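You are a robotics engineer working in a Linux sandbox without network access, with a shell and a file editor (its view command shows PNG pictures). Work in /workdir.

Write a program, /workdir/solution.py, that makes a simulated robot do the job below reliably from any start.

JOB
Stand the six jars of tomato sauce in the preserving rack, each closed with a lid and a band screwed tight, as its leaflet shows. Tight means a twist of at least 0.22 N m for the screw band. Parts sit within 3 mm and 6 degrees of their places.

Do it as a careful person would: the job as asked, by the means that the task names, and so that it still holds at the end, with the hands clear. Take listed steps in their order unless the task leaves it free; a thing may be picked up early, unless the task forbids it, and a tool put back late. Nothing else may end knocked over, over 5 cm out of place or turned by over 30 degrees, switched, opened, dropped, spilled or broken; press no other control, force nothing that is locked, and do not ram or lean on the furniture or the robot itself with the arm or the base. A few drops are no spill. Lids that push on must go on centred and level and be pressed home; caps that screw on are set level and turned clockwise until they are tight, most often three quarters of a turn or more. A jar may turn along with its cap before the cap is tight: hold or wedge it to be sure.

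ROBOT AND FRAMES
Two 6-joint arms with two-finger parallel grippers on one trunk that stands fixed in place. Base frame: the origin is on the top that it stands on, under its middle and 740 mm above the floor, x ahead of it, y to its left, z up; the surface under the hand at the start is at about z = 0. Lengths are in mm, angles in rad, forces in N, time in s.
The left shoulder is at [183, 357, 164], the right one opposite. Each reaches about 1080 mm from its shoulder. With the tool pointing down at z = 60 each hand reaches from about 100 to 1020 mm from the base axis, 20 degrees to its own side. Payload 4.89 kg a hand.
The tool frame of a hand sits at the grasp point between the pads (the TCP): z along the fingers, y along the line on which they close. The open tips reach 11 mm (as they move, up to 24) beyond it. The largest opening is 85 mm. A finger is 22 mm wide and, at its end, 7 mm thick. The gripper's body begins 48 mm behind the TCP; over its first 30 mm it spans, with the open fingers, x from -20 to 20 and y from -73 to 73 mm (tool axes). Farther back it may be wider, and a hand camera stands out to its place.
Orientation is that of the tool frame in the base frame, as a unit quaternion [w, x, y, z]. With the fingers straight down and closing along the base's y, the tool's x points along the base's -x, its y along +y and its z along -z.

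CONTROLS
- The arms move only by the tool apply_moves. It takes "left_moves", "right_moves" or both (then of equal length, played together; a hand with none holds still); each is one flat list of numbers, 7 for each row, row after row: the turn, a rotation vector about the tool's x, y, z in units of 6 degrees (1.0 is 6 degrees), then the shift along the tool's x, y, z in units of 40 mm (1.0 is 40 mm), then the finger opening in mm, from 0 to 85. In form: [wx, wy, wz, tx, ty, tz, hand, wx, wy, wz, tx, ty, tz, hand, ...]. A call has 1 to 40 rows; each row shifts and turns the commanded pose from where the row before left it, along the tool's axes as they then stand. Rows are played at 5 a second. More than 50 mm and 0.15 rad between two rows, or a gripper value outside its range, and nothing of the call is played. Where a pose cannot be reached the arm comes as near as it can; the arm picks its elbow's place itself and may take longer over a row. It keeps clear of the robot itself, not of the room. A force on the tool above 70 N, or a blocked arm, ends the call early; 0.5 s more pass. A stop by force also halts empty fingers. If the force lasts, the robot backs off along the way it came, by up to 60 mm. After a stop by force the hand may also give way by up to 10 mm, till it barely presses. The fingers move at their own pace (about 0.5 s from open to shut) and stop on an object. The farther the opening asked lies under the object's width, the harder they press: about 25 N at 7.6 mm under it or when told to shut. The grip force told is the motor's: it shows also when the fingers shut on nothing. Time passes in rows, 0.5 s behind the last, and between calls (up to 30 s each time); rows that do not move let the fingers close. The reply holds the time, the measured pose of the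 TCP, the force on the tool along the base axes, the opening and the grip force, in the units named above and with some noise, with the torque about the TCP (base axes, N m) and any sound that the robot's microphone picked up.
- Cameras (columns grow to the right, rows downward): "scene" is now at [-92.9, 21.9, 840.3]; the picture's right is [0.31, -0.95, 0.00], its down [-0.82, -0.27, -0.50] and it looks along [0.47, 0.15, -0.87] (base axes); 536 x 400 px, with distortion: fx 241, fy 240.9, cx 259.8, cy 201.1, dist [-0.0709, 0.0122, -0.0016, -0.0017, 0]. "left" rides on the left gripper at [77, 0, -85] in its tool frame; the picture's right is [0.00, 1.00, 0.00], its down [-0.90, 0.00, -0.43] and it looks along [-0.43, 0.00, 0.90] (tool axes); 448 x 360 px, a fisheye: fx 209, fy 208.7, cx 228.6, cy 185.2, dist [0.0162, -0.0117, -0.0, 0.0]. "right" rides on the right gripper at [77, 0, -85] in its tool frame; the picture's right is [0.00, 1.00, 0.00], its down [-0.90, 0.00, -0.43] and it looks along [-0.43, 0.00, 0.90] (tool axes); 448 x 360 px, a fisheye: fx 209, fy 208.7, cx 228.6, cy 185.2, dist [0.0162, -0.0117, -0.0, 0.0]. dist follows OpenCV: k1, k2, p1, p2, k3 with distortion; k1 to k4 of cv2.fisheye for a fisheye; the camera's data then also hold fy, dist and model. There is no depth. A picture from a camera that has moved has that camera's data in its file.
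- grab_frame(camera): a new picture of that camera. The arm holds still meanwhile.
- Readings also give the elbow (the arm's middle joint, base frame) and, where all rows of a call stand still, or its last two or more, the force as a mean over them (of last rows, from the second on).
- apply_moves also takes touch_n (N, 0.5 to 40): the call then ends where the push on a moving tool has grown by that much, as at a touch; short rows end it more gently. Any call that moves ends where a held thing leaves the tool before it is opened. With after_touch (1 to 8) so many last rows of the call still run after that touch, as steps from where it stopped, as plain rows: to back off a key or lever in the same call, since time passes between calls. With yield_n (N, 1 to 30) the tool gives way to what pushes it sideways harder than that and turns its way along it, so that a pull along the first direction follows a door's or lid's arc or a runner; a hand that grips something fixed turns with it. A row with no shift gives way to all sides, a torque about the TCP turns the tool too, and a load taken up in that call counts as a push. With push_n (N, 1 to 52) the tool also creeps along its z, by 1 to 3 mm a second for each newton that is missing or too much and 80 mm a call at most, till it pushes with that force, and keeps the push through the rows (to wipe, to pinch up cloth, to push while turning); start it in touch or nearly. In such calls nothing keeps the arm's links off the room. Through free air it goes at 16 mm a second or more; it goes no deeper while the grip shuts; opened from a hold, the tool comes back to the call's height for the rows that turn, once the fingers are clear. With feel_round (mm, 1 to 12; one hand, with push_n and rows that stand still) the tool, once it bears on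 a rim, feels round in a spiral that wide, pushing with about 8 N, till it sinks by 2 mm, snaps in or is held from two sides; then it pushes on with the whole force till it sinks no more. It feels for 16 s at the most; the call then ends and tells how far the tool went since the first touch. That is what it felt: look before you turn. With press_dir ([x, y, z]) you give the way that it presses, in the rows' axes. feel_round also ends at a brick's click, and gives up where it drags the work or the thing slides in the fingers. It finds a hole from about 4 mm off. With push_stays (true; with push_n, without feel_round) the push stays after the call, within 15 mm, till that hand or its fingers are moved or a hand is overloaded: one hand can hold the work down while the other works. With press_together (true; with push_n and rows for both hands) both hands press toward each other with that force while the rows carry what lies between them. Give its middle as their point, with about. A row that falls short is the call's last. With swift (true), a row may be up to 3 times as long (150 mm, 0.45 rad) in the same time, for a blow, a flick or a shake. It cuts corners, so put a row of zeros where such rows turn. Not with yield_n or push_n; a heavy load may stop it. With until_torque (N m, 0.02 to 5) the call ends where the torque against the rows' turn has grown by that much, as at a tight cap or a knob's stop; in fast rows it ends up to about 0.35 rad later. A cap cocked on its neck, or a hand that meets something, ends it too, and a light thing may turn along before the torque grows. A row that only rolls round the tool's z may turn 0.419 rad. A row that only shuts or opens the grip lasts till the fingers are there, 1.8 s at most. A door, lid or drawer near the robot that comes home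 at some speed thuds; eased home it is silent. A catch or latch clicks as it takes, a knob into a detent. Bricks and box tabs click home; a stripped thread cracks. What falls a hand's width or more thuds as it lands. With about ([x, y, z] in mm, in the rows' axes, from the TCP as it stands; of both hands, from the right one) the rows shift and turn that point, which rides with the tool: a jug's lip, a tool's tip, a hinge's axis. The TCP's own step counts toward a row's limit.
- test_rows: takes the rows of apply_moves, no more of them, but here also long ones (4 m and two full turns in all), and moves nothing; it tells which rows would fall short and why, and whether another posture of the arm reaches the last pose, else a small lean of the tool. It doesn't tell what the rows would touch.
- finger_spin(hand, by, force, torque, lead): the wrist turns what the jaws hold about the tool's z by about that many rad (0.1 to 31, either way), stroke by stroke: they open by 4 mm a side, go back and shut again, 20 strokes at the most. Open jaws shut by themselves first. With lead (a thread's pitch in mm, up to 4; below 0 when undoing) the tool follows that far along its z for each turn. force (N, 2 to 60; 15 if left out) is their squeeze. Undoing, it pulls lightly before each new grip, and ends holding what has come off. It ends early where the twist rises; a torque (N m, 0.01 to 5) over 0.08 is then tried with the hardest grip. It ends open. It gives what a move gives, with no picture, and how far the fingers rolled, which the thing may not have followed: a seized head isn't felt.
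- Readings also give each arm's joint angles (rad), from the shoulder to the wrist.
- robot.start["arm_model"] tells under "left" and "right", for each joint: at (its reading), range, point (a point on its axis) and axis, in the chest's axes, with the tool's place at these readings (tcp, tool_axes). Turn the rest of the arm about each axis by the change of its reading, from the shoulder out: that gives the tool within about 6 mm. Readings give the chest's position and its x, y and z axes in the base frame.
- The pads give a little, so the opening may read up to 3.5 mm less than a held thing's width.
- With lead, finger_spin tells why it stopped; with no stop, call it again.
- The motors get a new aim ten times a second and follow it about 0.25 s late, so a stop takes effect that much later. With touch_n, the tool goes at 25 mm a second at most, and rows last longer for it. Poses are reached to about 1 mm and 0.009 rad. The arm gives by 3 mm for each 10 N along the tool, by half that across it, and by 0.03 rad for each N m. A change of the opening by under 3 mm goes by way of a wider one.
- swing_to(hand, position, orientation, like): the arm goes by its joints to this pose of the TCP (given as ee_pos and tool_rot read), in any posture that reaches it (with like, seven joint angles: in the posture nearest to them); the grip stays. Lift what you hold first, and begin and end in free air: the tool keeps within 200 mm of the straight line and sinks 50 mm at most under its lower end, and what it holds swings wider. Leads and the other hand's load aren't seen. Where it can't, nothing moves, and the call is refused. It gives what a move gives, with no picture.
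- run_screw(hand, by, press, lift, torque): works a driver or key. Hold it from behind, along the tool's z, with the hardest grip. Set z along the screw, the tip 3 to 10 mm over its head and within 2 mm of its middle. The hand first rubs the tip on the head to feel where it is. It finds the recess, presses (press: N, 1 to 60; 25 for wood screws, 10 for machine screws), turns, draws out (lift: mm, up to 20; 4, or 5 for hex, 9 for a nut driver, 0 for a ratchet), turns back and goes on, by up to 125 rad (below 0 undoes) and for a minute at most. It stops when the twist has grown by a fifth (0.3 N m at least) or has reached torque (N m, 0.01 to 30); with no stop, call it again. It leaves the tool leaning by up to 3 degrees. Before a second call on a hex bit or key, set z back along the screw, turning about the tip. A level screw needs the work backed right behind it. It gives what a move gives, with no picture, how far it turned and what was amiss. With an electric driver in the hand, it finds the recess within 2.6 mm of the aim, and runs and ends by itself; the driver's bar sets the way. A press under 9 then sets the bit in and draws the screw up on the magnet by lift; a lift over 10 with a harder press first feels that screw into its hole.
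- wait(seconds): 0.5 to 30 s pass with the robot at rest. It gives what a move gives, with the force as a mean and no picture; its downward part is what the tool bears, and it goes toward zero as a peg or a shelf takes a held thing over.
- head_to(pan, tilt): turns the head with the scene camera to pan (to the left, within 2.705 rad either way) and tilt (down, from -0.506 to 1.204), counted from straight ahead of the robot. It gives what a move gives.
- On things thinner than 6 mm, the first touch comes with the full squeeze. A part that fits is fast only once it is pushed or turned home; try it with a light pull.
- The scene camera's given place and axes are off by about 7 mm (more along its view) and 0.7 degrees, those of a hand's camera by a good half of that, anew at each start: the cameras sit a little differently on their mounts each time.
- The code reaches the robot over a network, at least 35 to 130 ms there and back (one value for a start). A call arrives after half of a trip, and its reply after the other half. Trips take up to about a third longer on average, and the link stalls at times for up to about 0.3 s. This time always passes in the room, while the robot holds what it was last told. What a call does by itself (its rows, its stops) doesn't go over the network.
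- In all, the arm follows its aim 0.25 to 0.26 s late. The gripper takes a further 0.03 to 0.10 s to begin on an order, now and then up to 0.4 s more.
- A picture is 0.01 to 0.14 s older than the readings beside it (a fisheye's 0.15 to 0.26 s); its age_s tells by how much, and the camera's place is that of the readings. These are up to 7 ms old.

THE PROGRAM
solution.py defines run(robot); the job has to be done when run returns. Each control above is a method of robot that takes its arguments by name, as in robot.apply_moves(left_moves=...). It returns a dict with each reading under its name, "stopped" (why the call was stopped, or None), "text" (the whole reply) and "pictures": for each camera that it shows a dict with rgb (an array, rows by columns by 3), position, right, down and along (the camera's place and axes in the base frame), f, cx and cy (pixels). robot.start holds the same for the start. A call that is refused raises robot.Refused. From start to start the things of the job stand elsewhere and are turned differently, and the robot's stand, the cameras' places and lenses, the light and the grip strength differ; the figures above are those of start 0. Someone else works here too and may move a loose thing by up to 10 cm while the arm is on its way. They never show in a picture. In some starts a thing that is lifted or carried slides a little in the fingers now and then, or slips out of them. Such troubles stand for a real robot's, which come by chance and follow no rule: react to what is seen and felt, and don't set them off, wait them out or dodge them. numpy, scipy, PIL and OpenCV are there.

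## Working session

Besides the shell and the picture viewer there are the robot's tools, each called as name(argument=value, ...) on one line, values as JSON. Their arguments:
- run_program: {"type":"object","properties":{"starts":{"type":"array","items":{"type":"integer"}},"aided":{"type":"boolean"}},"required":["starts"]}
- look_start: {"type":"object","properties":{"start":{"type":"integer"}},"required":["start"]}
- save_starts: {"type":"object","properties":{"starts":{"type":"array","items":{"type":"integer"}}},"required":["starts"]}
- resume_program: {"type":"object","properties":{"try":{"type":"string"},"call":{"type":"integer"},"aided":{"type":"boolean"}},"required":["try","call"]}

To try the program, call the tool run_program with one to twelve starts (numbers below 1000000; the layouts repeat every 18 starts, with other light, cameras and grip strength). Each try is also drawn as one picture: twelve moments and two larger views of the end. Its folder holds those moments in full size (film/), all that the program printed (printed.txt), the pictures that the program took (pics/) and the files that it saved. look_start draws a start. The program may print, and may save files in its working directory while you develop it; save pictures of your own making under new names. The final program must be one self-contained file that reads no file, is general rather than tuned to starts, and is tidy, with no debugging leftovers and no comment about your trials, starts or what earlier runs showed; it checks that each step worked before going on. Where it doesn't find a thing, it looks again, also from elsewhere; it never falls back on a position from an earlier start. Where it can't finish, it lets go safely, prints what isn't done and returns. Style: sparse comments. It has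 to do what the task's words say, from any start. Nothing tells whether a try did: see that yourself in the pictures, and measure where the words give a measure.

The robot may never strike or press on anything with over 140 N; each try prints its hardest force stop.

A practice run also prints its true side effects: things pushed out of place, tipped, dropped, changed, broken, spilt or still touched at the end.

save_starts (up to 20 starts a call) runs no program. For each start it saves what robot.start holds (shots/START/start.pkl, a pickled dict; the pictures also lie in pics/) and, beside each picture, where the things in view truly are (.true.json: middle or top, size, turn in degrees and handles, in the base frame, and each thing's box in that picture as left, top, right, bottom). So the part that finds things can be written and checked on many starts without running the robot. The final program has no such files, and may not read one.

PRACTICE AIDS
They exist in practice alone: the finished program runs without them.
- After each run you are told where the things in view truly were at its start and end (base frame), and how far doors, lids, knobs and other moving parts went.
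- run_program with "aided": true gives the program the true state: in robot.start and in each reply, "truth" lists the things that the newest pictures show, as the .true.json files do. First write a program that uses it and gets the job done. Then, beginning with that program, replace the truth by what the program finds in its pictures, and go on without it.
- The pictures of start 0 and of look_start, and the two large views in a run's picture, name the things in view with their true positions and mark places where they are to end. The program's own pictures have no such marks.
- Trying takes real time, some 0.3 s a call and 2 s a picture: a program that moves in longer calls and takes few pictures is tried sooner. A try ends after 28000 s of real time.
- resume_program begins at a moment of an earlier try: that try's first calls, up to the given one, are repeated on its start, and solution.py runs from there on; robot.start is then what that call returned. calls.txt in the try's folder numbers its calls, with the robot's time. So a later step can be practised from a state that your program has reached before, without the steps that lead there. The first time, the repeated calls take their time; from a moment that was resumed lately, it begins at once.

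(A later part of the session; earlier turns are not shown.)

```bash
cd /workdir && cat src/a_head.py src/b_view.py src/b2_see.py src/c2_bench.py
```

```text
"""Stands six jars in the preserving rack, lays a lid on each and screws a band down tight on it."""
from dataclasses import dataclass
from itertools import product

import cv2
import numpy as np
from scipy import ndimage, optimize, sparse
from scipy.spatial.transform import Rotation


UP = np.array([0., 0., 1.])
SURE = .24


class Trouble(Exception):
    """A step did not work out."""


def wrap(angle, period=2 * np.pi):
    return (angle + period / 2) % period - period / 2


def unit(angle):
    return np.stack([np.cos(angle), np.sin(angle)], -1)


def apart(a, b):
    return np.linalg.norm(np.asarray(a)[..., :2] - np.asarray(b)[..., :2], axis=-1)


# ---------------------------------------------------------------- pictures

class View:
    """A picture with its camera; mount is the camera's turn and shift from where it is said to be."""

    def __init__(self, shot, mount):
        self.rgb, self.mount = shot['rgb'], mount
        self.position = np.array(shot['position'], float)
        self.axes = np.array([shot['right'], shot['down'], shot['along']], float).T
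        self.focal = np.array([shot['f'], shot.get('fy', shot['f'])])
        self.centre = np.array([shot['cx'], shot['cy']])
        self.dist, self.fisheye = np.array(shot['dist'], float), shot['model'] == 'fisheye'

    def place(self):
        return self.position + self.axes @ self.mount[3:], self.axes @ cv2.Rodrigues(self.mount[:3])[0]

    def project(self, points):
        position, axes = self.place()
        x, y, z = np.moveaxis((points - position) @ axes, -1, 0)
        k, off = self.dist, np.hypot(x, y) + 1e-9
        angle = np.arctan2(off, z)
        if self.fisheye:
            t = angle ** 2
            scale = angle * (1 + t * (k[0] + t * (k[1] + t * (k[2] + t * k[3])))) / off
            u, v = x * scale, y * scale
        else:
            x, y = x / z, y / z
            t = x * x + y * y
            scale = 1 + t * (k[0] + t * (k[1] + t * k[4]))
            u = x * scale + 2 * k[2] * x * y + k[3] * (t + 2 * x * x)
            v = y * scale + 2 * k[3] * x * y + k[2] * (t + 2 * y * y)
        return np.where((angle < 1.3)[..., None], np.stack([u, v], -1) * self.focal + self.centre, -99.)

    def shows(self, pixels):
        inside = ((pixels > 3) & (pixels < np.array(self.rgb.shape[1::-1]) - 4)).all(-1)
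        return inside & (apart(pixels, self.centre) < 1.06 * self.focal[0])

    def on_level(self, pixels, z):
        flat = ((np.asarray(pixels, float) - self.centre) / self.focal).reshape(-1, 1, 2)
        flat = (cv2.fisheye if self.fisheye else cv2).undistortPoints(flat, np.eye(3), self.dist).reshape(-1, 2)
        position, axes = self.place()
        rays = np.column_stack([flat, np.ones(len(flat))]) @ axes.T
        return position + rays * ((z - position[2]) / np.minimum(rays[:, 2:], -1e-3))


def sample(image, pixels):
    """The image's values at these pixels, zero outside it."""
    flat = pixels.reshape(-1, pixels.shape[-2], 2).astype(np.float32)
    return cv2.remap(image, flat, None, cv2.INTER_LINEAR).reshape(pixels.shape[:-1] + image.shape[2:])


def chroma(rgb):
    logs = np.log(rgb + 2)
    return logs[..., 1] - logs[..., 0], logs[..., 2] - logs[..., 1]


def level_grid(xs, ys, z=0.):
    return np.stack(np.broadcast_arrays(xs[:, None], ys[None], z), -1)


def wood_tint(views):
    """The commonest warm colour on the bench, against which all colours of that camera are judged."""
    bench = level_grid(np.arange(0., 520, 8), np.arange(-500., 900, 8))
    seen = np.vstack([sample(cv2.blur(view.rgb.astype(np.float32), (3, 3)), view.project(bench)).reshape(-1, 3)
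                      for view in views])
    tints = np.column_stack(chroma(seen[seen[:, 0] > 45]))
    counts, reds, blues = np.histogram2d(*tints.T, 30, [(-.7, -.1), (-.8, -.22)])
    row, column = np.unravel_index(ndimage.gaussian_filter(counts, 1.5).argmax(), counts.shape)
    tint = np.array([reds[row], blues[column]])
    for _ in range(4):
        tint = tints[np.linalg.norm(tints - tint, axis=1) < .12].mean(0)
    return tint


def classify(view, tint):
    """Gives the view a map, from 0 to 1, for each material."""
    rgb = cv2.GaussianBlur(view.rgb.astype(np.float32), (0, 0), .6)
    a, b = chroma(rgb)
    a, b = a - np.float32(tint[0]), b - np.float32(tint[1])
    grey = (.6 * a + .8 * b) / .4
    wood = (np.abs(grey + .06) < .46) & (np.abs(b - 1.6 * a) < .15) & (rgb[..., 0] > 25)
    view.light = np.log(rgb[..., 1] + 6)
    lit = np.clip((rgb[..., 0] - 12) / 12, 0, 1)
    groove = cv2.morphologyEx(view.light, cv2.MORPH_BLACKHAT, cv2.getStructuringElement(cv2.MORPH_ELLIPSE, (13, 13)))
    view.maps = {'wood': wood.astype(np.float32), 'grey': np.clip(grey, 0, 1), 'red': np.clip(-a / .7, 0, 1) * lit,
                 'brass': np.clip(np.minimum(1.6 * a - b, -1.3 * b) / .4, 0, 1) * lit,
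                 'groove': np.tanh(groove / .4), 'light': view.light, 'sauce': np.clip(-a, -.3, .35),
                 'any': np.dstack([view.light, 1.5 * a, 1.5 * b])}


def shown(view, colour, points):
    return sample(view.maps[colour], view.project(points))


def circle(radius, z, count=72):
    return np.column_stack([radius * unit(np.arange(count) * 2 * np.pi / count), np.full(count, float(z))])


@dataclass(frozen=True)
class Kind:
    name: str
    colour: str
    shape: tuple
    radius: float
    height: float

    def points(self):
        return np.vstack([circle(radius, z) for radius, z in self.shape])

    def middle(self):
        return np.mean([z for _, z in self.shape]) * UP


JAR = Kind('jar', 'red', ((24, 3), (24, 50), (18.5, 59)), 26, 70)
LID = Kind('lid', 'grey', ((21.5, 9), (21.5, 15)), 21.5, 15)
BAND = Kind('band', 'brass', ((26, 0), (26, 21)), 26, 21)
SAUCE = Kind('sauce', 'sauce', ((24, 24), (24, 54), (18.5, 63)), 24, 63)
RACK = Kind('rack', 'grey', ((101, 0), (101, 4)), 101, 20)


def outline(view, points, count=64):
    """Points evenly spread round the outline of a convex body, and the outline's normals in the picture."""
    pixels = view.project(points)
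    hull = cv2.convexHull(pixels.astype(np.float32), returnPoints=False).ravel()
    hull = np.r_[hull, hull[0]]
    along = np.r_[0, np.cumsum(np.linalg.norm(np.diff(pixels[hull], axis=0), axis=1))]
    marks = np.linspace(0, along[-1], count, endpoint=False)
    rim = np.column_stack([np.interp(marks, along, column) for column in points[hull].T])
    pixels = view.project(rim)
    tangent = np.roll(pixels, -1, 0) - np.roll(pixels, 1, 0)
    return rim, tangent[:, ::-1] * [1, -1] / (np.linalg.norm(tangent, axis=1, keepdims=True) + 1e-9)


def find_edges(image, pixels, normals, reach):
    """How far along each normal the image falls most steeply, and by how much."""
    steps = np.arange(-reach - 1.5, reach + 1.51, .5)
    profile = sample(image, pixels[:, None] + steps[:, None] * normals[:, None])
    fall = profile[:, :-4] - profile[:, 4:]
    best = (fall * (1 - .35 * (steps[2:-2] / reach) ** 2))[:, 1:-1].argmax(1) + 1
    before, peak, after = (fall[np.arange(len(fall)), best + k] for k in (-1, 0, 1))
    return steps[best + 2] + np.clip(.25 * (after - before) / (2 * peak - before - after + 1e-4), -.5, .5), peak


@dataclass
class Sighting:
    kind: Kind
    view: View
    at: np.ndarray
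    support: float
    pixel: np.ndarray

    def again(self):
        """The place by the camera's latest calibration."""
        return self.view.on_level(self.pixel, self.kind.middle()[2])[0] - self.kind.middle()


def fit(view, kind, at, doubt=8., free=np.eye(3)[:2]):
    """Shifts the outline of a thing, along the free directions, till it lies on the edges of its colour."""
    at, points = np.array(at, float), kind.points()
    scale = view.focal[0] / np.linalg.norm(at + points[-1] - view.position)
    swell = 0.
    for reach in np.maximum(np.array([1, .6, .3, 0, 0]) * doubt * scale, 2).round():
        rim, normals = outline(view, at + points)
        pixels = view.project(rim)
        offset, strength = find_edges(view.maps[kind.colour], pixels, normals, reach)
        usable = (strength > .22) & view.shows(pixels)
        if usable.sum() < 12:
            return None
        slopes = np.column_stack([((view.project(rim + way) - pixels) * normals).sum(1) for way in free]
                                 + [np.ones(len(rim))])
        step = np.r_[np.zeros(len(free)), swell]
        damping = np.diag([.01] * len(free) + [3.])
        for tolerance in (reach, reach / 2, .8, .5):
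            weight = usable * np.minimum(strength * 2, 1) / (1 + ((offset - slopes @ step) / tolerance) ** 2) ** 2
            normal = slopes.T @ (weight[:, None] * slopes) + damping
            step = np.linalg.solve(normal, slopes.T @ (weight * offset))
        at, swell = at + step[:-1] @ free, step[-1]
    good = usable & (np.abs(offset - slopes @ step) < .8) & (abs(swell) < 1 + .5 * scale)
    return Sighting(kind, view, at, good.mean(), view.project(at + kind.middle()))


def search(score, at, reach):
    """The place near this one that scores best, and by how much it beats the places round about."""
    scores = []
    for steps in (np.arange(-reach, reach + .1, .7), np.linspace(-.8, .8, 9)):
        places = at + level_grid(steps, steps).reshape(-1, 3)
        scores.append(score(places))
        at = places[scores[-1].argmax()]
    return at, scores[1].max() - np.median(scores[0])


def outline_match(view, kind, places):
    """How clearly the colour of this kind of thing ends along its outline at each of these places."""
    rim, normals = outline(view, places.mean(0) + kind.points(), 48)
    pixels = view.project(places[:, None] + rim - places.mean(0))
    inner, outer = (sample(view.maps[kind.colour], pixels + way * normals) for way in (-1.3, 1.3))
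    return (np.tanh((inner - outer) / .25) * view.shows(pixels)).mean(-1)


def stands_on_bench(seen):
    view, kind = seen.view, seen.kind
    rim, normals = outline(view, seen.at + kind.points())
    pixels = view.project(rim)
    scale = view.focal[0] / np.linalg.norm(seen.at - view.position)
    if seen.support < .5 or sample(view.maps['wood'], pixels + (2 + 6 * scale) * normals).mean() < .5:
        return False
    if kind is not LID:
        return True
    middle, ring = (sample(view.light, view.project(seen.at + circle(r, LID.height, 12))) for r in (2, 12))
    bench = sample(view.light, pixels + (2 + 6 * scale) * normals)
    return np.percentile(ring, 25) - middle.min() < .1 and np.median(ring) > np.median(bench) + .15


def detect(view, kind):
    """All things of this kind that the view shows standing on the bench."""
    mask = (view.maps[kind.colour] > .55).astype(np.uint8)
    if kind.colour == 'grey':
        mask = cv2.morphologyEx(mask, cv2.MORPH_OPEN, np.ones((5, 5), np.uint8))
    _, _, stats, centres = cv2.connectedComponentsWithStats(mask)
    found = []
    for area, at in zip(stats[1:, cv2.CC_STAT_AREA], view.on_level(centres, kind.middle()[2])[1:]):
        size = np.pi * (kind.radius * view.focal[0] / np.linalg.norm(at - view.position)) ** 2
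        if -100 < at[0] < 900 and area > 20 and .25 * size < area < 2.6 * size:
            seen = fit(view, kind, [at[0], at[1], 0], .45 * kind.radius)
            if seen and stands_on_bench(seen) and all(apart(seen.at, other.at) > 30 for other in found):
                found.append(seen)
    return found


def gather(sightings, least=2):
    """Groups the sightings of one thing; the most often seen things come first."""
    groups = []
    while sightings:
        near = [[other for other in sightings if other.kind is seen.kind and apart(seen.at, other.at) < 18]
                for seen in sightings]
        group = max(near, key=len)
        if len(group) < least:
            break
        groups.append(group)
        sightings = [seen for seen in sightings if apart(seen.at, group[0].at) > 36]
    return groups


def calibrate(groups, mounts):
    """Adjusts the cameras' mounts till their views agree on where the things are."""
    by_view = {}
    for index, group in enumerate(groups):
        for seen in group:
            by_view.setdefault(seen.view, []).append([index, seen.kind.middle()[2], *seen.pixel, seen.support ** 2])
    by_view = {view: np.array(rows) for view, rows in by_view.items()}
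    expected = np.tile([.006] * 3 + [3.] * 3, len(mounts))

    def misfit(values):
        for mount, value in zip(mounts, values[:len(expected)].reshape(-1, 6)):
            mount[:] = value
        places = values[len(expected):].reshape(-1, 2)
        errors = [(view.project(np.column_stack([places[rows[:, 0].astype(int)], rows[:, 1]])) - rows[:, 2:4])
                  * rows[:, 4:] for view, rows in by_view.items()]
        return np.r_[np.vstack(errors).ravel(), .15 * values[:len(expected)] / expected]

    guess = np.r_[np.ravel(mounts), np.ravel([np.median([seen.at[:2] for seen in group], 0) for group in groups])]
    best = optimize.least_squares(misfit, guess, loss='soft_l1', f_scale=.2, max_nfev=30,
                                  x_scale=np.r_[expected, np.ones(2 * len(groups))]).x
    misfit(best)



# ---------------------------------------------------------------- bench and rack

def square(mm):
    return np.ones((int(mm / Room.CELL),) * 2, np.uint8)


def bare_bench(view):
    """Which cells of the bench the view shows to be plain wood."""
    plain = cv2.erode(view.maps['wood'] * (view.maps['groove'] < .7), np.ones((3, 3)))
    bare = sample(plain, view.project(level_grid(Room.X, Room.Y))) > .5
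    return ndimage.binary_opening(bare, square(30))


def blank_out(view, balls):
    for ball in balls:
        rim = view.project(ball[:3] + circle(1.15 * ball[3], 0, 12) @ view.axes.T)
        if (rim != -99).all():
            cv2.fillConvexPoly(view.maps['wood'], rim.astype(np.int32), 0)


def find_walls(bare, least=20):
    """Where the bench ends to the left and at the back; it takes so many cells in a line to count as bench."""
    across, along = bare[Room.X > 150].sum(0) >= least, bare.sum(1) >= 20
    if not (across.any() and along.any()):
        raise Trouble('the bench is not to be seen')
    return Room.Y[across].max() + Room.CELL, Room.X[along].max() + Room.CELL


def guess_heights(bare, known):
    """Small unknown things are taken to be low, large ones to rise toward the back as a leaning board does."""
    cells = level_grid(Room.X, Room.Y)
    covered = ~bare & (apart(cells[..., None, :], known) > known[:, 2]).all(-1)
    large = ndimage.binary_opening(ndimage.binary_closing(covered & (cells[..., 0] > 200), square(30)), square(110))
    behind = np.cumsum(np.maximum.accumulate(large, 0), 0) * Room.CELL
    return np.maximum(covered * 35., np.minimum(1.7 * behind, 280))
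```

```bash
cd /workdir && cat src/c_arm.py src/d_drive.py src/c3_rack.py
```

```text
# ---------------------------------------------------------------- arms and room
# A pose is (x, y, z, yaw, pitch). At yaw 0 the hand's camera is on the side toward -x;
# a pitch leans the fingers about their closing line.

SHOULDER_Z, UPPER_ARM, FOREARM, SIDESTEP, WRIST_LINK, HAND_LENGTH = 164., 425., 392., 134., 100., 242.
MOST_SPIN, MOST_SWING = 2.95, 2.3
MARGIN = 14.
NO_LOAD = np.zeros((0, 4))


def frames(poses):
    poses = np.asarray(poses, float)
    c, s, cp, sp = np.cos(poses[..., 3]), np.sin(poses[..., 3]), np.cos(poses[..., 4]), np.sin(poses[..., 4])
    return np.stack([np.stack([-c * cp, -s * cp, sp], -1), np.stack([-s, c, 0 * c], -1),
                     np.stack([-c * sp, -s * sp, -cp], -1)], -1)


def raised(pose, by):
    return pose + np.array([0, 0, by, 0, 0])


def line(a, b, step=45., turn=0.14):
    count = max(np.linalg.norm(b[:3] - a[:3]) / step, np.linalg.norm(b[3:] - a[3:]) / turn, 1)
    return np.linspace(a, b, int(np.ceil(count - 1e-6)) + 1)


def hand_balls(opening):
    half = opening / 2
    balls = [(0, 0, -200, 42), (0, 0, -160, 42), (0, 0, -120, 45), (0, 0, -88, 38), (-42, 0, -85, 18),
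             (50, 0, -103, 14), (81, 0, -93, 22)]
    for side in (-1, 1):
        balls += [(5, side * (half + 4), 13, 6), (-5, side * (half + 4), 13, 6), (0, side * (half + 6), -3, 11),
                  (0, side * (half + 17), -28, 17), (0, side * (half / 2 + 30), -62, 22), (0, side * 16, -66, 22)]
    return np.array(balls, float)


class Arm:
    def __init__(self, name, base):
        self.name, self.base, self.side = name, np.array([base[0], base[1], 0.]), np.sign(base[1])
        self.pose = self.aim = None
        self.opening, self.most_swing = 85., MOST_SWING
        self.drop()

    def take(self, part, position, axes):
        """Notes where in the hand the part is; the fingers have centred it between them."""
        kind = part.kind
        self.held, self.held_pitch = part, self.pose[4]
        self.foot = (part.at - position) @ axes * [1, 0, 1]
        shell = np.vstack([circle(kind.radius - 8, z, 8) for z in np.arange(8, kind.height, 27)])
        self.load = np.column_stack([self.foot + shell @ axes, np.full(len(shell), 9)])

    def drop(self):
        self.held, self.held_pitch, self.foot, self.load = None, 0., None, NO_LOAD

    def bearing(self, wrist):
        away = wrist[..., :2] - self.base[:2]
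        out = np.sqrt(np.maximum((away ** 2).sum(-1) - SIDESTEP ** 2, 1.))
        return np.arctan2(away[..., 1], away[..., 0]) + self.side * np.arctan2(SIDESTEP, out), out

    def swing(self, poses):
        """How far the arm is swung out to its own side."""
        return self.side * self.bearing(poses[..., :3] - HAND_LENGTH * frames(poses)[..., 2])[0]

    def unwound(self, poses):
        """The same poses with the yaw on the turn that the wrist can reach."""
        poses = np.array(poses, float)
        bearing = self.side * self.swing(poses)
        poses[..., 3] = bearing + wrap(poses[..., 3] - bearing)
        return poses

    def parked(self, swing):
        bearing = self.side * min(swing, self.most_swing - .05)
        ahead, inward = unit(bearing), unit(bearing - self.side * np.pi / 2)
        return np.array([*(self.base[:2] + 300 * ahead + SIDESTEP * inward), 680, bearing, 0])

    def body(self, poses, opening=None, load=None):
        """Balls (x, y, z, radius) round the links and round the hand, and which poses the joints allow."""
        axes = frames(poses)
        fingers = axes[..., 2]
        wrist = poses[:, :3] - HAND_LENGTH * fingers
        bearing, out = self.bearing(wrist)
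        ahead = np.column_stack([unit(bearing), 0 * bearing])
        inward = self.side * np.cross(ahead, UP)
        link = np.cross(np.cross(ahead, UP), fingers)
        link /= np.linalg.norm(link, axis=1, keepdims=True)
        reach = out - WRIST_LINK * (link * ahead).sum(1)
        rise = wrist[:, 2] - WRIST_LINK * link[:, 2] - SHOULDER_Z
        span = np.hypot(reach, rise)
        lean = np.arctan2(reach, rise) - np.arccos(np.clip(
            (UPPER_ARM ** 2 + span ** 2 - FOREARM ** 2) / (2 * UPPER_ARM * span), -1, 1))
        spin = np.arctan2((axes[..., 1] * link).sum(1), -(axes[..., 0] * link).sum(1))
        allowed = ((span > 160) & (span < 805) & (out > 60) & (np.abs(spin) < MOST_SPIN)
                   & (np.abs(bearing) < MOST_SWING) & (np.abs(poses[:, 3] - bearing) < np.pi + .3))

        shoulder = self.base + SHOULDER_Z * UP + 0 * ahead
        elbow = shoulder + UPPER_ARM * (np.sin(lean)[:, None] * ahead + np.cos(lean)[:, None] * UP)
        bend = wrist - WRIST_LINK * link - SIDESTEP * inward
        links = [(shoulder + z * UP, 0, r) for z, r in ((-140, 78), (-70, 62), (15, 66))]
        links += [(shoulder, 85, 62), (shoulder, 160, 66)]
        links += [(shoulder + (elbow - shoulder) * t, 138, 52) for t in np.linspace(.15, .85, 6)]
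        links += [(elbow, 160, 66), (elbow, 85, 60), (elbow, 10, 62)]
        links += [(elbow + (bend - elbow) * t, 7, 45) for t in np.linspace(.17, .85, 5)]
        links += [(bend, 0, 52), (bend, 65, 42), (bend - 10 * link, SIDESTEP, 52), (wrist, 0, 54)]
        links = np.stack([np.column_stack([at + aside * inward, np.full(len(at), r)]) for at, aside, r in links], 1)

        balls = np.vstack([hand_balls(self.opening if opening is None else opening),
                           self.load if load is None else load])
        centres = poses[:, None, :3] + balls[:, :3] @ axes.transpose(0, 2, 1)
        hand = np.concatenate([centres, np.broadcast_to(balls[:, 3:], centres.shape[:2] + (1,))], -1)
        return links, hand, allowed


def gap(a, b):
    between = np.linalg.norm(a[..., :, None, :3] - b[..., None, :, :3], axis=-1)
    return (between - a[..., :, None, 3] - b[..., None, :, 3]).min((-1, -2))


class Room:
    CELL = 10.
    X, Y = np.arange(-150., 900., CELL), np.arange(-900., 1300., CELL)
    POLE = np.array([[0, 0, 54, 50], [-25, 0, 36, 900], [12, 0, 36, 145], [46, 0, 37, 145]], float)

    def __init__(self):
        self.left_wall = self.back_wall = 0.
        self.set_heights(np.zeros((len(self.X), len(self.Y))))

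    def set_heights(self, heights):
        free = (np.arange(40) * self.CELL)[None, None] >= heights[..., None]
        self.distance = (ndimage.distance_transform_edt(free) - .5) * self.CELL

    def clearance(self, balls, posts):
        """Least room round each set of balls; posts are upright cylinders (x, y, radius, top)."""
        centre, radius = balls[..., :3], balls[..., 3]
        cell = (centre - [self.X[0], self.Y[0], 0]) / self.CELL
        room = ndimage.map_coordinates(self.distance, np.moveaxis(cell, -1, 0), order=1, mode='nearest')
        room = np.minimum(room, np.minimum(self.left_wall - centre[..., 1], self.back_wall - centre[..., 0]))
        posts = np.vstack([self.POLE, *posts])
        beside = np.maximum(apart(centre[..., None, :], posts) - posts[:, 2], 0)
        above = np.maximum(centre[..., 2:] - posts[:, 3], 0)
        return (np.minimum(room, np.hypot(beside, above).min(-1)) - radius).min(-1)


def find_route(start, goal, stops, clearance, toll):
    """The cheapest chain of straight, clear moves from start to goal by way of any of the stops."""
    nodes = np.vstack([start, goal, stops])
    room = clearance(nodes)
    keep = np.r_[True, True, room[2:] > MARGIN]
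    nodes, need = nodes[keep], np.minimum(room[keep] - 1.5, MARGIN)
    if room[1] < 0:
        return None
    steps = nodes[:, None] - nodes[None]
    cost = np.hypot(np.linalg.norm(steps[..., :3], axis=-1), 250 * np.linalg.norm(steps[..., 3:], axis=-1)) + 40
    if toll:
        cost *= 1 + np.mean([toll(nodes[None] + share * steps) for share in np.linspace(.04, .96, 12)], 0)
    clear = set()
    for _ in range(600):
        before = sparse.csgraph.dijkstra(cost, indices=0, return_predecessors=True)[1]
        if before[1] < 0:
            return None
        chain = [1]
        while chain[0]:
            chain.insert(0, before[chain[0]])
        for a, b in zip(chain, chain[1:]):
            if (a, b) not in clear:
                poses = line(nodes[a], nodes[b], 18, .12)
                way = np.linalg.norm(poses[:, None, :3] - nodes[[a, b], :3], axis=-1)
                if (clearance(poses) < np.minimum((need[[a, b]] + .08 * way).min(1), MARGIN)).any():
                    cost[a, b] = cost[b, a] = 0
                    break
                clear.add((a, b))
        else:
            return nodes[chain]
    return None



# ---------------------------------------------------------------- moving

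class Driver:
    """Moves the arms and keeps track of what they were told and where they are."""

    def __init__(self, robot):
        self.robot, self.reading = robot, dict(robot.start)
        self.arms = [Arm(name, robot.start['arm_model'][name]['point'][0]) for name in ('left', 'right')]
        for arm in self.arms:
            self.catch_up(arm)

    def other(self, arm):
        return self.arms[arm is self.arms[0]]

    def read(self, arm, what):
        return np.array(self.reading[f'{arm.name}_{what}'], float)

    def measured(self, arm):
        return self.read(arm, 'ee_pos'), Rotation.from_quat(np.roll(self.read(arm, 'tool_rot'), -1)).as_matrix()

    def catch_up(self, arm):
        arm.aim = position, axes = self.measured(arm)
        yaw, pitch = np.arctan2(-axes[0, 1], axes[1, 1]), np.arctan2(axes[2, 0], -axes[2, 2])
        arm.pose = arm.unwound([*position, yaw, pitch])

    def rows(self, arm, poses):
        (position, axes), rows = arm.aim, []
        for pose, turned in zip(poses, frames(poses)):
            turn = Rotation.from_matrix(axes.T @ turned).as_rotvec() / np.radians(6)
            rows += [*turn, *(axes.T @ (pose[:3] - position) / 40), arm.opening]
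            position, axes = pose[:3], turned
        return [round(float(value), 5) for value in rows]

    def play(self, arm, poses, **options):
        """Runs through the poses, one a row; returns why it stopped early, if it did."""
        for first in range(0, len(poses), 40):
            part = np.array(poses[first:first + 40])
            reply = self.robot.apply_moves(**{f'{arm.name}_moves': self.rows(arm, part)}, **options)
            self.reading.update(reply)
            arm.pose, arm.aim = part[-1], (part[-1, :3], frames(part[-1]))
            stopped = reply['stopped'] or next((key for key in reply if 'out of reach' in key), None)
            if stopped:
                self.catch_up(arm)
                return stopped
        return None

    def move(self, arm, poses, **options):
        for _ in range(5):
            stopped = self.play(arm, poses, **options)
            if not stopped:
                return
            # An empty hand has nothing to lose, so it goes on from where it was stopped.
            if arm.held or 'left the tool' not in stopped:
                break
            poses = poses[np.linalg.norm((poses - arm.pose) * [1, 1, 1, 200, 200], axis=1).argmin():]
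        raise Trouble(f'the {arm.name} arm was stopped: {stopped}')

    def follow(self, arm, corners, step=45.):
        """Goes in straight lines from corner to corner and comes to rest."""
        poses = [arm.pose]
        for corner in corners:
            poses += list(line(poses[-1], corner, step)[1:])
        self.move(arm, [(poses[0] + poses[1]) / 2, *poses[1:-1], (poses[-2] + 2 * poses[-1]) / 3, poses[-1]])

    def rise(self, arm, z, step=25.):
        """Goes straight up toward z as far as the arm reaches."""
        if z > arm.pose[2] + 1:
            poses = line(arm.pose, raised(arm.pose, z - arm.pose[2]), 5)
            allowed = arm.body(poses)[2]
            self.follow(arm, [poses[np.cumprod(allowed[1:] | ~allowed[0]).sum()]], step)

    def roll(self, arm, by, rate=.4, **options):
        turns = np.linspace(0, by, int(abs(by) / rate) + 2)
        self.move(arm, arm.pose + turns[:, None] * [0, 0, 0, 1, 0], **options)

    def grip(self, arm, opening):
        if opening != arm.opening:
            arm.opening = opening
            self.move(arm, [arm.pose])

    def settle(self, arm, pose):
        """Takes out what is left between the pose asked for and the one measured."""
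        errors = []  #dev
        for _ in range(3):
            position, axes = self.measured(arm)
            errors.append(position - pose[:3])  #dev
            placed = apart(position, pose) < .45 and abs(position[2] - pose[2]) < .8
            if placed and np.abs(axes - frames(pose)).max() < .008:
                break
            self.catch_up(arm)
            self.move(arm, [pose, pose])
        note('settle', *errors, self.measured(arm)[0] - pose[:3])  #dev

    def touch(self, arm, z, force=4.):
        """Goes down, to z at the lowest, till it meets something; returns the height of that, or -inf."""
        met = self.play(arm, line(arm.pose, raised(arm.pose, z - arm.pose[2]), 3)[1:], touch_n=force)
        note('touch', self.reading['stopped'], self.read(arm, 'ee_pos'), self.read(arm, 'ft_force'))  #dev
        return self.read(arm, 'ee_pos')[2] if met or self.read(arm, 'ft_force')[2] > 2 else -np.inf

    def weigh(self, arm):
        return -np.mean([self.robot.wait(seconds=.5)[f'{arm.name}_ft_force'][2] for _ in range(4)])

    def feel_in(self, arm):
        """Feels round with what the hand bears on till that sinks into its opening."""
        down = [float(value) for value in -frames(arm.pose)[2]]
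        self.play(arm, [arm.pose] * 3, push_n=8, feel_round=5, press_dir=down)
        note('felt', self.reading['stopped'], [v for k, v in self.reading.items() if 'first touch' in k])  #dev
        self.catch_up(arm)

    def reachable(self, arm, corners):
        poses = np.vstack([line(a, b, 150, 1.)[1:] for a, b in zip([arm.pose, *corners], corners)])
        reply = self.robot.test_rows(**{f'{arm.name}_moves': self.rows(arm, poses[:40])})
        return not any('fall short' in key for key in reply)


def edge_match(view, colour, places, radius, z, sign, width):
    """How clearly the colour changes across a level circle at each of these places; sign 1 if it falls outward."""
    outward = circle(1, 0, 48)
    rim = places[:, None] + np.reshape(radius, (-1, 1)) * outward + z * UP
    step = outward * width * np.linalg.norm(rim.mean((0, 1)) - view.position) / view.focal[0]
    inner, outer = view.project(rim - step), view.project(rim + step)
    change = sample(view.maps[colour], inner) - sample(view.maps[colour], outer)
    change = np.linalg.norm(change, axis=-1) if change.ndim == 3 else change * sign
    return (np.tanh(change / .25) * view.shows(outer)).mean(-1)


class Rack:
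    """Where the rack stands and how far each of its six rings is filled."""
    PITCH_CIRCLE = 68.5

    def __init__(self):
        self.at, self.turn = None, 0.
        self.filled = [0] * 6
        self.play = np.zeros((6, 3))

    def ring(self, slot, turn=0.):
        return self.at + np.r_[self.PITCH_CIRCLE * unit(self.turn + turn + slot * np.pi / 3), 0]

    def jar(self, slot):
        return self.ring(slot) + self.play[slot]

    def fill(self, slot, at):
        self.filled[slot] += 1
        self.play[slot] = at - self.ring(slot)

    def posts(self, without=None):
        posts = [[*self.at[:2], 101, 20], [*self.at[:2], 12, 103]]
        for slot, count in enumerate(self.filled):
            if count and slot != without:
                at = self.jar(slot)[:2]
                posts += [[*at, 26, 54], [*at, *((22, 74), (22, 83), (26, 85))[count - 1]]]
        return posts

    def match(self, view, slot, places, width=.8, band_top=85.):
        """How well the view agrees with what is uppermost in this ring being at these places."""
        if self.filled[slot] == 0:
            outer_wall = ((view.position - places.mean(0)) @ circle(1, 0, 48).T) > 29
            radius, sign = np.where(outer_wall, 30.2, 27.5), np.where(outer_wall, -1, 1)
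            return (edge_match(view, 'light', places, radius, 4, sign, width)
                    + edge_match(view, 'light', places, radius, 20, -sign, width)) / 2
        if self.filled[slot] == 1:
            return .6 * outline_match(view, SAUCE, places) + .4 * edge_match(view, 'any', places, 18, 63, 0, width)
        if self.filled[slot] == 2:
            return edge_match(view, 'any', places, 21.5, 82, 0, width)
        return (edge_match(view, 'brass', places, 16.4, band_top - .5, -1, width)
                + edge_match(view, 'any', places, 26, band_top - 1, 0, width)) / 2

    def shows_more(self, view, slot):
        """Whether a view from above shows the next part to be in this ring already."""
        colour, radius, z = (('red', 10, 63), ('grey', 10, 83), ('brass', 22, 88))[self.filled[slot]]
        return shown(view, colour, self.jar(slot) + circle(radius, z)).mean() > .5

    def best_place(self, view, slot, reach=7., **options):
        return search(lambda places: self.match(view, slot, places, **options), self.jar(slot), reach)

    def locate(self, view):
        """Finds the rack again in a view from above."""
        steps = np.arange(-132., 133, 6)
        places = self.at + level_grid(steps, steps).reshape(-1, 3)
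        plate, around = (shown(view, 'wood', places[:, None] + np.vstack([circle(r, 4, 30) for r in radii])).mean(1)
                         for radii in ((60, 80, 94), (109, 124)))
        seen = fit(view, RACK, places[(around - plate).argmax()])
        if seen is None or seen.support < .2 or (around - plate).max() < .3:
            return False
        before = self.at  #dev
        self.at = seen.at
        turns = np.radians(np.arange(-30, 30, .5))
        score = sum(self.match(view, slot, np.array([self.ring(slot, turn) for turn in turns]), 1.2)
                    for slot in range(6))
        score = ndimage.gaussian_filter1d(score, 2, mode='wrap')
        self.turn += turns[score.argmax()]
        self.play[:] = 0
        found = [self.best_place(view, slot, 4.2) for slot in range(6)]
        note('locate', apart(before, self.at), seen.support, score.max() - np.median(score), [f[1] for f in found])  #dev
        shifts = np.array([at - self.ring(slot) for slot, (at, _) in enumerate(found)])
        self.at = self.at + np.median(shifts, 0)
        return np.median([sure for _, sure in found]) > .08

    def measure(self, view, slot, **options):
        """Where exactly the next part is to go in this ring; None if the rack is not where it was."""
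        plate = self.at + np.vstack([circle(r, 4) for r in (50, 70, 90)])
        at, sure = self.best_place(view, slot, **options)
        note('measure', shown(view, 'wood', plate).mean(), sure, at - self.jar(slot))  #dev
        if shown(view, 'wood', plate).mean() > .25 or sure < SURE or apart(at, self.jar(slot)) > 6.5:
            return None
        self.at = self.at + at - self.jar(slot)
        return at
```

```bash
cd /workdir && cat src/e_plan.py src/x_base.py src/x_dev.py src/x_exp.py
```

```text
# ---------------------------------------------------------------- planning

@dataclass(frozen=True)
class Grip:
    """How a kind of part is held and put in its place."""
    depth: float  # from the TCP along the fingers to where they pinch it
    z: float  # of the pinch above its foot
    wide: float  # opening before the grasp
    loose: float  # opening that lets it go
    entry: float  # height at which its foot may catch
    seat: float  # height of its foot in its place
    slack: float  # how far above that it counts as in
    bench_pitch: float
    rack_pitch: float


GRIPS = {JAR: Grip(depth=12, z=50, wide=70, loose=59, entry=20, seat=4, slack=9, bench_pitch=1, rack_pitch=.7),
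         LID: Grip(depth=19, z=7, wide=62, loose=54, entry=74, seat=68, slack=4, bench_pitch=.7, rack_pitch=.5),
         BAND: Grip(depth=17, z=14, wide=70, loose=59, entry=83, seat=69, slack=10, bench_pitch=1, rack_pitch=0)}
STEPS = (JAR, LID, BAND)
PITCHES = (0, .25, .45, .65, .95, -.25, -.45, -.65, -.9)
PARKS = (0, -.9, .8, 1.5)
FINGER_TIP, FINGER_SIDE = 22., 11.
SHOULDER_OUT, SHOULDER_GAP = 180., 54.
TRAVEL_Z, ARM_GAP, LEAST_ROOM, YAW_STEP = 135., 28., 3., np.pi / 12


@dataclass(eq=False)
class Part:
    kind: Kind
    at: np.ndarray
    sightings: list = None


@dataclass(eq=False)
class Place:
    at: np.ndarray
    slot: int = None


@dataclass(eq=False)
class Transfer:
    cost: float
    arm: Arm
    park: float
    part: Part
    pick: np.ndarray
    place: Place


def holding(kind, foot, yaw, pitch):
    """The pose in which the fingers hold a part whose foot is here."""
    grip = GRIPS[kind]
    z = max(grip.z, 4 + (FINGER_TIP - grip.depth) * np.cos(pitch) + FINGER_SIDE * abs(np.sin(pitch)))
    return np.r_[foot + z * UP - grip.depth * frames([0, 0, 0, yaw, pitch])[:, 2], yaw, pitch]


class Planner:
    """Knows what stands where and finds grasps and routes that keep clear of it."""

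    def __init__(self, driver):
        self.driver, self.room, self.rack, self.parts = driver, Room(), Rack(), []
        self.random, self.tried = np.random.default_rng(0), []

    def posts(self, without=None):
        posts = [[*part.at[:2], part.kind.radius, part.kind.height] for part in self.parts if part is not without]
        return posts + ([] if self.rack.at is None else self.rack.posts(getattr(without, 'slot', None)))

    def fence(self, closed):
        """A shoulder clears open jars but not closed ones, so an arm near the rack may then swing only so far."""
        rings = np.array([self.rack.ring(slot) for slot in range(6)])
        for arm in self.driver.arms:
            away, (x, y, _) = apart(rings, arm.base), (rings - arm.base).T
            spread = np.arccos(np.minimum((away ** 2 + SHOULDER_OUT ** 2 - SHOULDER_GAP ** 2)
                                          / (2 * away * SHOULDER_OUT), 1))
            swings = arm.side * np.arctan2(y, x) + np.pi / 2 - spread
            arm.most_swing = swings[closed & (spread > 0)].min(initial=MOST_SWING)

    def clearance(self, arm, idle=None, without=None, swing=-np.inf, **hand):
        """A function that tells how much room the arm has in each of some poses."""
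        other, posts = self.driver.other(arm), self.posts(without)
        others = np.concatenate(other.body((other.pose if idle is None else idle)[None])[:2], 1)

        def room(poses):
            links, balls, allowed = arm.body(poses, **hand)
            allowed = allowed & (arm.swing(poses) < max(arm.most_swing, swing)) | (poses == arm.pose).all(1)
            links, balls = links[allowed], balls[allowed]
            moving = np.concatenate([links[:, 5:], balls], 1)
            result = np.full(len(poses), -99.)
            result[allowed] = np.min([self.room.clearance(moving, posts), gap(balls, links[:, :19]) - ARM_GAP,
                                      gap(np.concatenate([links, balls], 1), others) - ARM_GAP], 0)
            return result
        return room

    def open_bench(self):
        """For each cell of the bench, how far off the nearest thing is."""
        cells = level_grid(Room.X, Room.Y, 10.)
        bases = [[*arm.base[:2], 100, 100] for arm in self.driver.arms]
        return self.room.clearance(np.dstack([cells, 0 * cells[..., 0]])[:, :, None], self.posts() + bases)

    def harm(self, arm):
        """A function that tells how bad it would be to lose the held part in each of some poses."""
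        free, offset = self.open_bench(), frames(arm.pose) @ arm.foot

        def harm(poses):
            cell = (poses[..., :2] + offset[:2] - [Room.X[0], Room.Y[0]]) / Room.CELL
            beside = ndimage.map_coordinates(free, np.moveaxis(cell, -1, 0), order=1) - arm.held.kind.radius
            return 4 * np.clip(1 - beside / 9, 0, 1) + np.maximum(poses[..., 2] + offset[2] - 25, 0) / 80
        return harm

    def route(self, arm, goal):
        room, start = self.clearance(arm, swing=arm.swing(arm.pose) + .05), arm.pose
        if room(goal[None])[0] < 0:
            note('no room', arm.name, goal, room(goal[None]))  #dev
            return None
        harm, lowest = arm.held and self.harm(arm), min(start[2], goal[2])
        lifts = [raised(end, by) for end in (start, goal) for by in (25, 50, 90, 150, lowest - end[2])]
        for spread in (.7, 1.2, 2):
            share = self.random.random((130, 1))
            stops = start + share * (goal - start) + self.random.normal(0, spread, (130, 5)) * [110, 110, 70, .4, 0]
            stops[:, 2] = np.maximum(stops[:, 2], lowest)
            if arm.held:
                outward = stops[::2, :2] - self.rack.at[:2]
                stops[::2, :2] += outward * np.maximum(150 / apart(outward, [0, 0]) - 1, 0)[:, None]
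            corners = find_route(start, goal, np.vstack([lifts, stops]), room, harm)
            if corners is not None and self.driver.reachable(arm, list(corners[1:])):
                return corners[1:]
            note('no route', arm.name, start, goal, room(np.array([start, goal])), corners)  #dev
        return None

    def hover(self, arm, pose):
        """The pose above this one, at travelling height if there is room."""
        poses = np.array([raised(pose, lift) for lift in np.linspace(55, max(TRAVEL_Z - pose[2], 55), 6)])
        return poses[np.cumprod(self.clearance(arm)(poses[1:]) > 8).sum()]

    def viewpoint(self, arm, hover):
        """A pose a little behind this one, from which the camera looks down past the fingers and what they hold."""
        back = 68 if arm.held else np.clip(60 - 110 * hover[4], 0, 60)
        ways = ((1, 0), (1, .7), (1, -.7)) + (((1, 1.2), (1, -1.2)) if arm.held else ((.5, 0), (0, 0)))
        poses = np.array([hover + np.r_[back * share * unit(hover[3] + aside), up, 0, 0]
                          for share, aside in ways for up in (0, 25, 50, 80, 110)])
        merit = np.minimum(self.clearance(arm)(poses), 10) - .04 * np.arange(len(poses))
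        if arm.held:
            too_low = np.maximum(hover[2] - 110 * hover[4] - poses[:, 2], 0)
            merit -= .4 * self.harm(arm)(poses) + .02 * too_low
        return poses[merit.argmax()]

    def holds(self, arm, kind, target, pitches, idle=None):
        """For each pitch, the best pose for holding a part of this kind at the target, and its cost."""
        grip, slot = GRIPS[kind], getattr(target, 'slot', None)
        turns = np.arange(24) * YAW_STEP
        outward = 0 if slot is None else self.rack.turn + slot * np.pi / 3
        foot = target.at if slot is None else target.at + grip.seat * UP
        poses = arm.unwound([holding(kind, foot, outward + turn, pitch) for pitch, turn in product(pitches, turns)])
        room = self.clearance(arm, idle, target, opening=grip.wide if slot is None else grip.loose, load=NO_LOAD)
        least = room(poses)
        steepest = grip.bench_pitch if slot is None else grip.rack_pitch
        least[np.abs(poses[:, 4]) > steepest] = 0
        for lift in (20, 55):
            open_ = least > LEAST_ROOM
            least[open_] = np.minimum(least[open_], room(raised(poses[open_], lift)))
        least = least.reshape(len(pitches), -1)
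        cost = np.where(least > LEAST_ROOM, 30 / np.clip(least, LEAST_ROOM, 30), np.inf)
        cost += .15 * np.abs(poses[:, 3] - arm.bearing(poses)[0]).reshape(cost.shape) + 2 * np.abs(pitches)[:, None]
        for tried in (pose for *what, pose in self.tried if what == [arm, kind]):
            cost += 10 * (np.abs(poses - tried) < [20, 20, 20, .45, .1]).all(1).reshape(cost.shape)
        if slot is not None:
            cost += .6 * (1 - np.cos(turns))
        if slot is not None and kind is BAND:
            steps = np.cumprod([np.roll(least, k, 1) > LEAST_ROOM for k in range(1, 9)], 0).sum(0)
            cost = np.where(steps > 2, cost + .5 * (8 - steps), np.inf)
        return poses.reshape(len(pitches), -1, 5)[np.arange(len(pitches)), cost.argmin(1)], cost.min(1)

    def slots(self, kind):
        return [Place(self.rack.ring(slot), slot) for slot, count in enumerate(self.rack.filled)
                if count == STEPS.index(kind)]

    def spots(self, near):
        """Free places on the bench, the nearest first."""
        cells = level_grid(Room.X, Room.Y)[self.open_bench() > 62]
        cells = cells[(cells[:, 0] >= 120) & (cells[:, 0] < 640)]
        spots = []
        for cell in cells[np.argsort(apart(cells, near))]:
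            if all(apart(cell, spot.at) > 55 for spot in spots):
                spots.append(Place(cell))
        return spots[:24]

    def idle(self, arm, park):
        """The other arm's pose when it is parked like this, if there is room for that."""
        other = self.driver.other(arm)
        pose = other.parked(park)
        balls = np.concatenate(other.body(pose[None])[:2], 1)[:, 5:]
        return pose if self.room.clearance(balls, [])[0] > MARGIN else None

    def transfer(self, parts, places, pitches, parks):
        """The cheapest way to take one of the parts to one of the places in a single grasp."""
        for park in parks:
            found = []
            for arm in self.driver.arms:
                idle = self.idle(arm, park)
                if idle is None:
                    continue
                picks = [(part, *self.holds(arm, part.kind, part, pitches, idle)) for part in parts]
                picks = [pick for pick in picks if np.isfinite(pick[2]).any()]
                puts = [(place, self.holds(arm, parts[0].kind, place, pitches, idle)[1]) for place in places if picks]
                for (part, poses, taking), (place, putting) in product(picks, puts):
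                    cost = taking + putting + apart(part.at, place.at) / 200 + 1.5 * (arm.pose[2] > 500)
                    if np.isfinite(cost.min()):
                        found.append(Transfer(cost.min(), arm, park, part, poses[cost.argmin()], place))
            if found:
                return min(found, key=lambda transfer: transfer.cost)
        return None

    def next_transfer(self, kind):
        """Takes a part straight to the rack where it can, and else to a spot from which it can."""
        parts, slots = [part for part in self.parts if part.kind is kind], self.slots(kind)
        if not parts:
            raise Trouble(f'no loose {kind.name} is to be seen')
        direct = self.transfer(parts, slots, (0,), PARKS[:1]) or self.transfer(parts, slots, PITCHES, PARKS)
        if direct:
            return direct
        spots = self.spots((parts[0].at + self.rack.at) / 2)
        for pitches, parks in (((0,), PARKS[:1]), (PITCHES, PARKS)):
            for spot in spots:
                if self.transfer([Part(kind, spot.at)], slots, pitches, parks):
                    relay = self.transfer(parts, [spot], PITCHES, PARKS)
                    if relay:
                        return relay
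        raise Trouble(f'no {kind.name} can be brought to the rack')

    def in_reach(self, part):
        return any(np.isfinite(self.holds(arm, part.kind, part, (0,), self.driver.other(arm).parked(0))[1][0])
                   for arm in self.driver.arms)

    def fetch_in(self):
        """A transfer, with the fence lifted, of a part that would be left beyond it."""
        beyond = [part for part in self.parts for arm in self.driver.arms
                  if arm.swing(np.r_[part.at, 0, 0]) > arm.most_swing - .1 and not self.in_reach(part)]
        for part in beyond:
            spots = [spot for spot in self.spots(self.rack.at) if self.in_reach(Part(part.kind, spot.at))]
            self.fence(False)
            relay = self.transfer([part], spots[:8], PITCHES, PARKS)
            if relay:
                return relay
            self.fence(True)
        return None

    def turner(self, slot):
        """The arm that can best turn what is in this ring, where the other one is to wait, and a pose for it."""
        for park, arm in product(PARKS, sorted(self.driver.arms, key=lambda arm: arm.pose[2])):
            idle = self.idle(arm, park)
            if idle is not None:
                poses, cost = self.holds(arm, BAND, Place(self.rack.ring(slot), slot), (0,), idle)
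                if np.isfinite(cost[0]):
                    return arm, park, poses[0]
        raise Trouble('there is no room for the hand over a jar')

    def sweep(self, arm, slot, pose):
        """The widest range of yaws, highest first, through which the upright hand can turn at this place."""
        poses = np.tile(pose, (60, 1))
        poses[:, 3] = arm.bearing(pose)[0] + np.linspace(2.9, -2.9, 60)
        runs, count = ndimage.label(self.clearance(arm, without=Place(pose, slot))(poses) > 1)
        if not count:
            raise Trouble('there is no room to turn the band')
        yaws = poses[runs == np.bincount(runs)[1:].argmax() + 1, 3]
        return yaws[0], yaws[-1]

def make_job(robot, walls=(840, 790)):
    spy = Spy(robot); spy.start = dict(robot.start)
    spy.start.setdefault('arm_model', {'left': {'point': [[60, 420, 0]]}, 'right': {'point': [[60, -420, 0]]}})
    job = Job(spy); job.room.left_wall, job.room.back_wall = walls
    job.room.set_heights(np.where(level_grid(Room.X, Room.Y)[..., 0] > 420, 240., 110.))
    for arm in job.driver.arms: arm.opening = float(np.clip(job.driver.read(arm, 'opening'), 0, 85))
    return job
def run(robot):
    try: experiment(robot)
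    except Exception: print(traceback.format_exc()[-900:])
    finally: pickle.dump(DEV['meta'], open('meta.pkl', 'wb'))


# dev harness
import pickle, time, traceback
DEV = dict(meta=[], truth=None, robot=None, clock=0, log=open('log.txt', 'w'), t0=time.time())
np.set_printoptions(precision=2, suppress=True, linewidth=200)
def fmt(a):
    if isinstance(a, (float, np.floating)): return '%.3g' % a if abs(a) < 100 else '%.1f' % a
    if isinstance(a, (tuple, list)): return '(' + ' '.join(map(fmt, a)) + ')'
    if isinstance(a, np.ndarray) and a.ndim == 0: return fmt(float(a))
    if isinstance(a, np.ndarray) and a.ndim == 1: return '[' + ' '.join('%.2f' % v for v in a) + ']'
    return str(a)
def note(*a):
    print('%.0f c%d p%d' % (DEV['clock'], DEV.get('calls', 0), len(DEV['meta']) - 1), *map(fmt, a), file=DEV['log'], flush=True)
    if DEV['meta']: DEV['meta'][-1].setdefault('notes', []).append(a[0])
def truth_error(kind, at, seat=False):
    T = DEV['truth']
    if not T: return None
    if seat and kind is JAR:
        t = [t for t in T if 'rack' in t['name']]
        if not t: return None
        c = np.array(t[0]['centre'][:2]) + 68.5 * unit(np.radians(t[0]['yaw']) + np.arange(6) * np.pi / 3)
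    else:
        name = {JAR: 'sauce', LID: 'lid', BAND: 'band'}[STEPS[STEPS.index(kind) - 1] if seat else kind]
        c = np.array([t['centre'][:2] for t in T if name in t['name']] + [[9999, 9999]], float)
    d = at[:2] - c[apart(c, at).argmin()]
    return d if np.hypot(*d) < 20 else None
def note_held(job, arm, view=None):
    view = view or job.look(arm)
    p, R = job.driver.measured(arm); foot = p + R @ arm.foot
    ways = np.array([[*-unit(arm.pose[3]), 0], R[:, 1]])
    s = fit(view, arm.held.kind, foot, 4, ways)
    DEV['meta'][-1].update(held=(arm.held.kind.name, foot, arm.foot))
    note('held', s and (ways @ (s.at - foot), s.support))
def note_after(job, arm, slot, kind):
    view = job.look(arm); at = job.rack.jar(slot)
    s = fit(view, kind, at + GRIPS[kind].seat * UP, 4)
    DEV['meta'][-1].update(after=(kind.name, slot))
    note('after', kind.name, s and (s.at[:2] - at[:2], s.support), truth_error(kind, at))
class Spy:
    def __init__(self, robot): self.robot = robot; self.start = robot.start; self.Refused = robot.Refused
    def __getattr__(self, name):
        def call(**k):
            r = getattr(self.robot, name)(**k)
            DEV['clock'] = r.get('clock', DEV['clock']); DEV['calls'] = DEV.get('calls', 0) + 1
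            if name == 'apply_moves' and r['stopped'] and 'as much as was asked' not in r['stopped']: note('STOPPED', r['stopped'])
            if name == 'apply_moves' and any('sound' in key or 'hear' in key for key in r): note('SOUND', *[v for key, v in r.items() if 'sound' in key or 'hear' in key])
            if name == 'grab_frame':
                c = k['camera']; p = dict(r['pictures'][c]); p['png'] = cv2.imencode('.png', p.pop('rgb'))[1].tobytes()
                DEV['truth'] = r.get('truth'); job = DEV['job']; rack = job.rack
                DEV['meta'].append(dict(tag='', cam=c, shot=p, truth=r.get('truth'), mount=job.mounts[c].copy(), tint=job.tints.get(c), clock=DEV['clock'],
                    rack=(None if rack.at is None else rack.at.copy(), rack.turn, list(rack.filled), rack.play.copy()),
                    parts=[(q.kind.name, q.at.copy()) for q in job.planner.parts],
                    reading={k: v for k, v in job.driver.reading.items() if k not in ('pictures', 'truth', 'text', 'arm_model')}))
            return r
        return call
_init, _run = Job.__init__, run
def init(self, robot):
    _init(self, robot); DEV['job'] = self
Job.__init__ = init
MOST_TRIES = 4
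def run(robot):
    try: _run(Spy(robot))
    except Exception: print(traceback.format_exc()[-900:])
    finally:
        note('end', 'real', time.time() - DEV['t0'], 'cpu', time.process_time()); pickle.dump(DEV['meta'], open('meta.pkl', 'wb'))
def experiment(robot):
    job = make_job(robot, (760, 790)); L, R = job.driver.arms; d = job.driver
    job.room.set_heights(np.where(level_grid(Room.X, Room.Y)[..., 0] > 600, 240., 0.))
    job.rack.at, job.rack.turn, job.rack.filled = np.array([226., 170, 0]), np.radians(23), [3] * 6
    def yaw(arm):
        a = d.measured(arm)[1]; return np.degrees(np.arctan2(-a[0, 1], a[1, 1]))
    for slot, at, spot in ((2, (172, 212), (420, 260)), (4, (217, 101), (480, 160))):
        L.opening = 62.
        poses, cost = job.planner.holds(L, BAND, Place(np.r_[at, 0.], slot), (0,)); p = poses[0]; p[2] = 88
        job.go(L, raised(p, 50)); d.follow(L, [p], 15); d.settle(L, p); d.grip(L, 0.); d.follow(L, [raised(p, 125)], 15)
        q = np.array([420, 120, 300, 1.5, 0.]); job.go(L, q); d.settle(L, q)
        R.opening = 85.
        r = np.array([420, 120, 300 - 88 + 4 + 25, 1.5, -1.25]); z = frames(r)[:, 2]; r[:3] -= 6 * z
        back = r - np.r_[170 * z, 0, 0]
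        print(job.planner.clearance(R)(R.unwound([back]))); job.go(R, back); d.follow(R, [r], 20); d.settle(R, r); d.grip(R, 0.)
        print('grips', d.read(L, 'opening'), d.read(R, 'opening'), d.read(L, 'finger_force'), d.read(L, 'ft_force'))
        def show(pic):
            tq = np.mean([d.read(L, 'ft_torque')[2]] + [job.robot.wait(seconds=.5)['left_ft_torque'][2] for _ in range(2)]); rel = ''
            if pic:
                T = job.robot.grab_frame(camera='right')['truth']
                near = lambda n: min([t for t in T if n in t['name']] + [dict(centre=[9999, 0], yaw=0)], key=lambda t: apart(t['centre'], q))
                rel = '/%d' % wrap(near('band')['yaw'] - near('sauce')['yaw'], 360)
            return '%.1f:%.2f%s' % (yaw(L) - np.degrees(1.5), tq, rel), tq
        out = [show(1)[0]]
        for i in range(16):
            d.play(L, [L.pose - [0, 0, 0, .012, 0]] * 3); s, tq = show(1); out.append(s)
            if tq > .55: break
        print('in', *out); out = []
        for i in range(22):
            d.play(L, [L.pose + [0, 0, 0, .025, 0]] * 3); out.append(show(1)[0])
        print('out', *out)
        d.grip(R, 85.); d.follow(R, [back], 20); job.park(R)
        job.go(L, np.array([*spot, 130, .3, 0.])); d.touch(L, 70); d.grip(L, 70.); d.rise(L, 200)
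```

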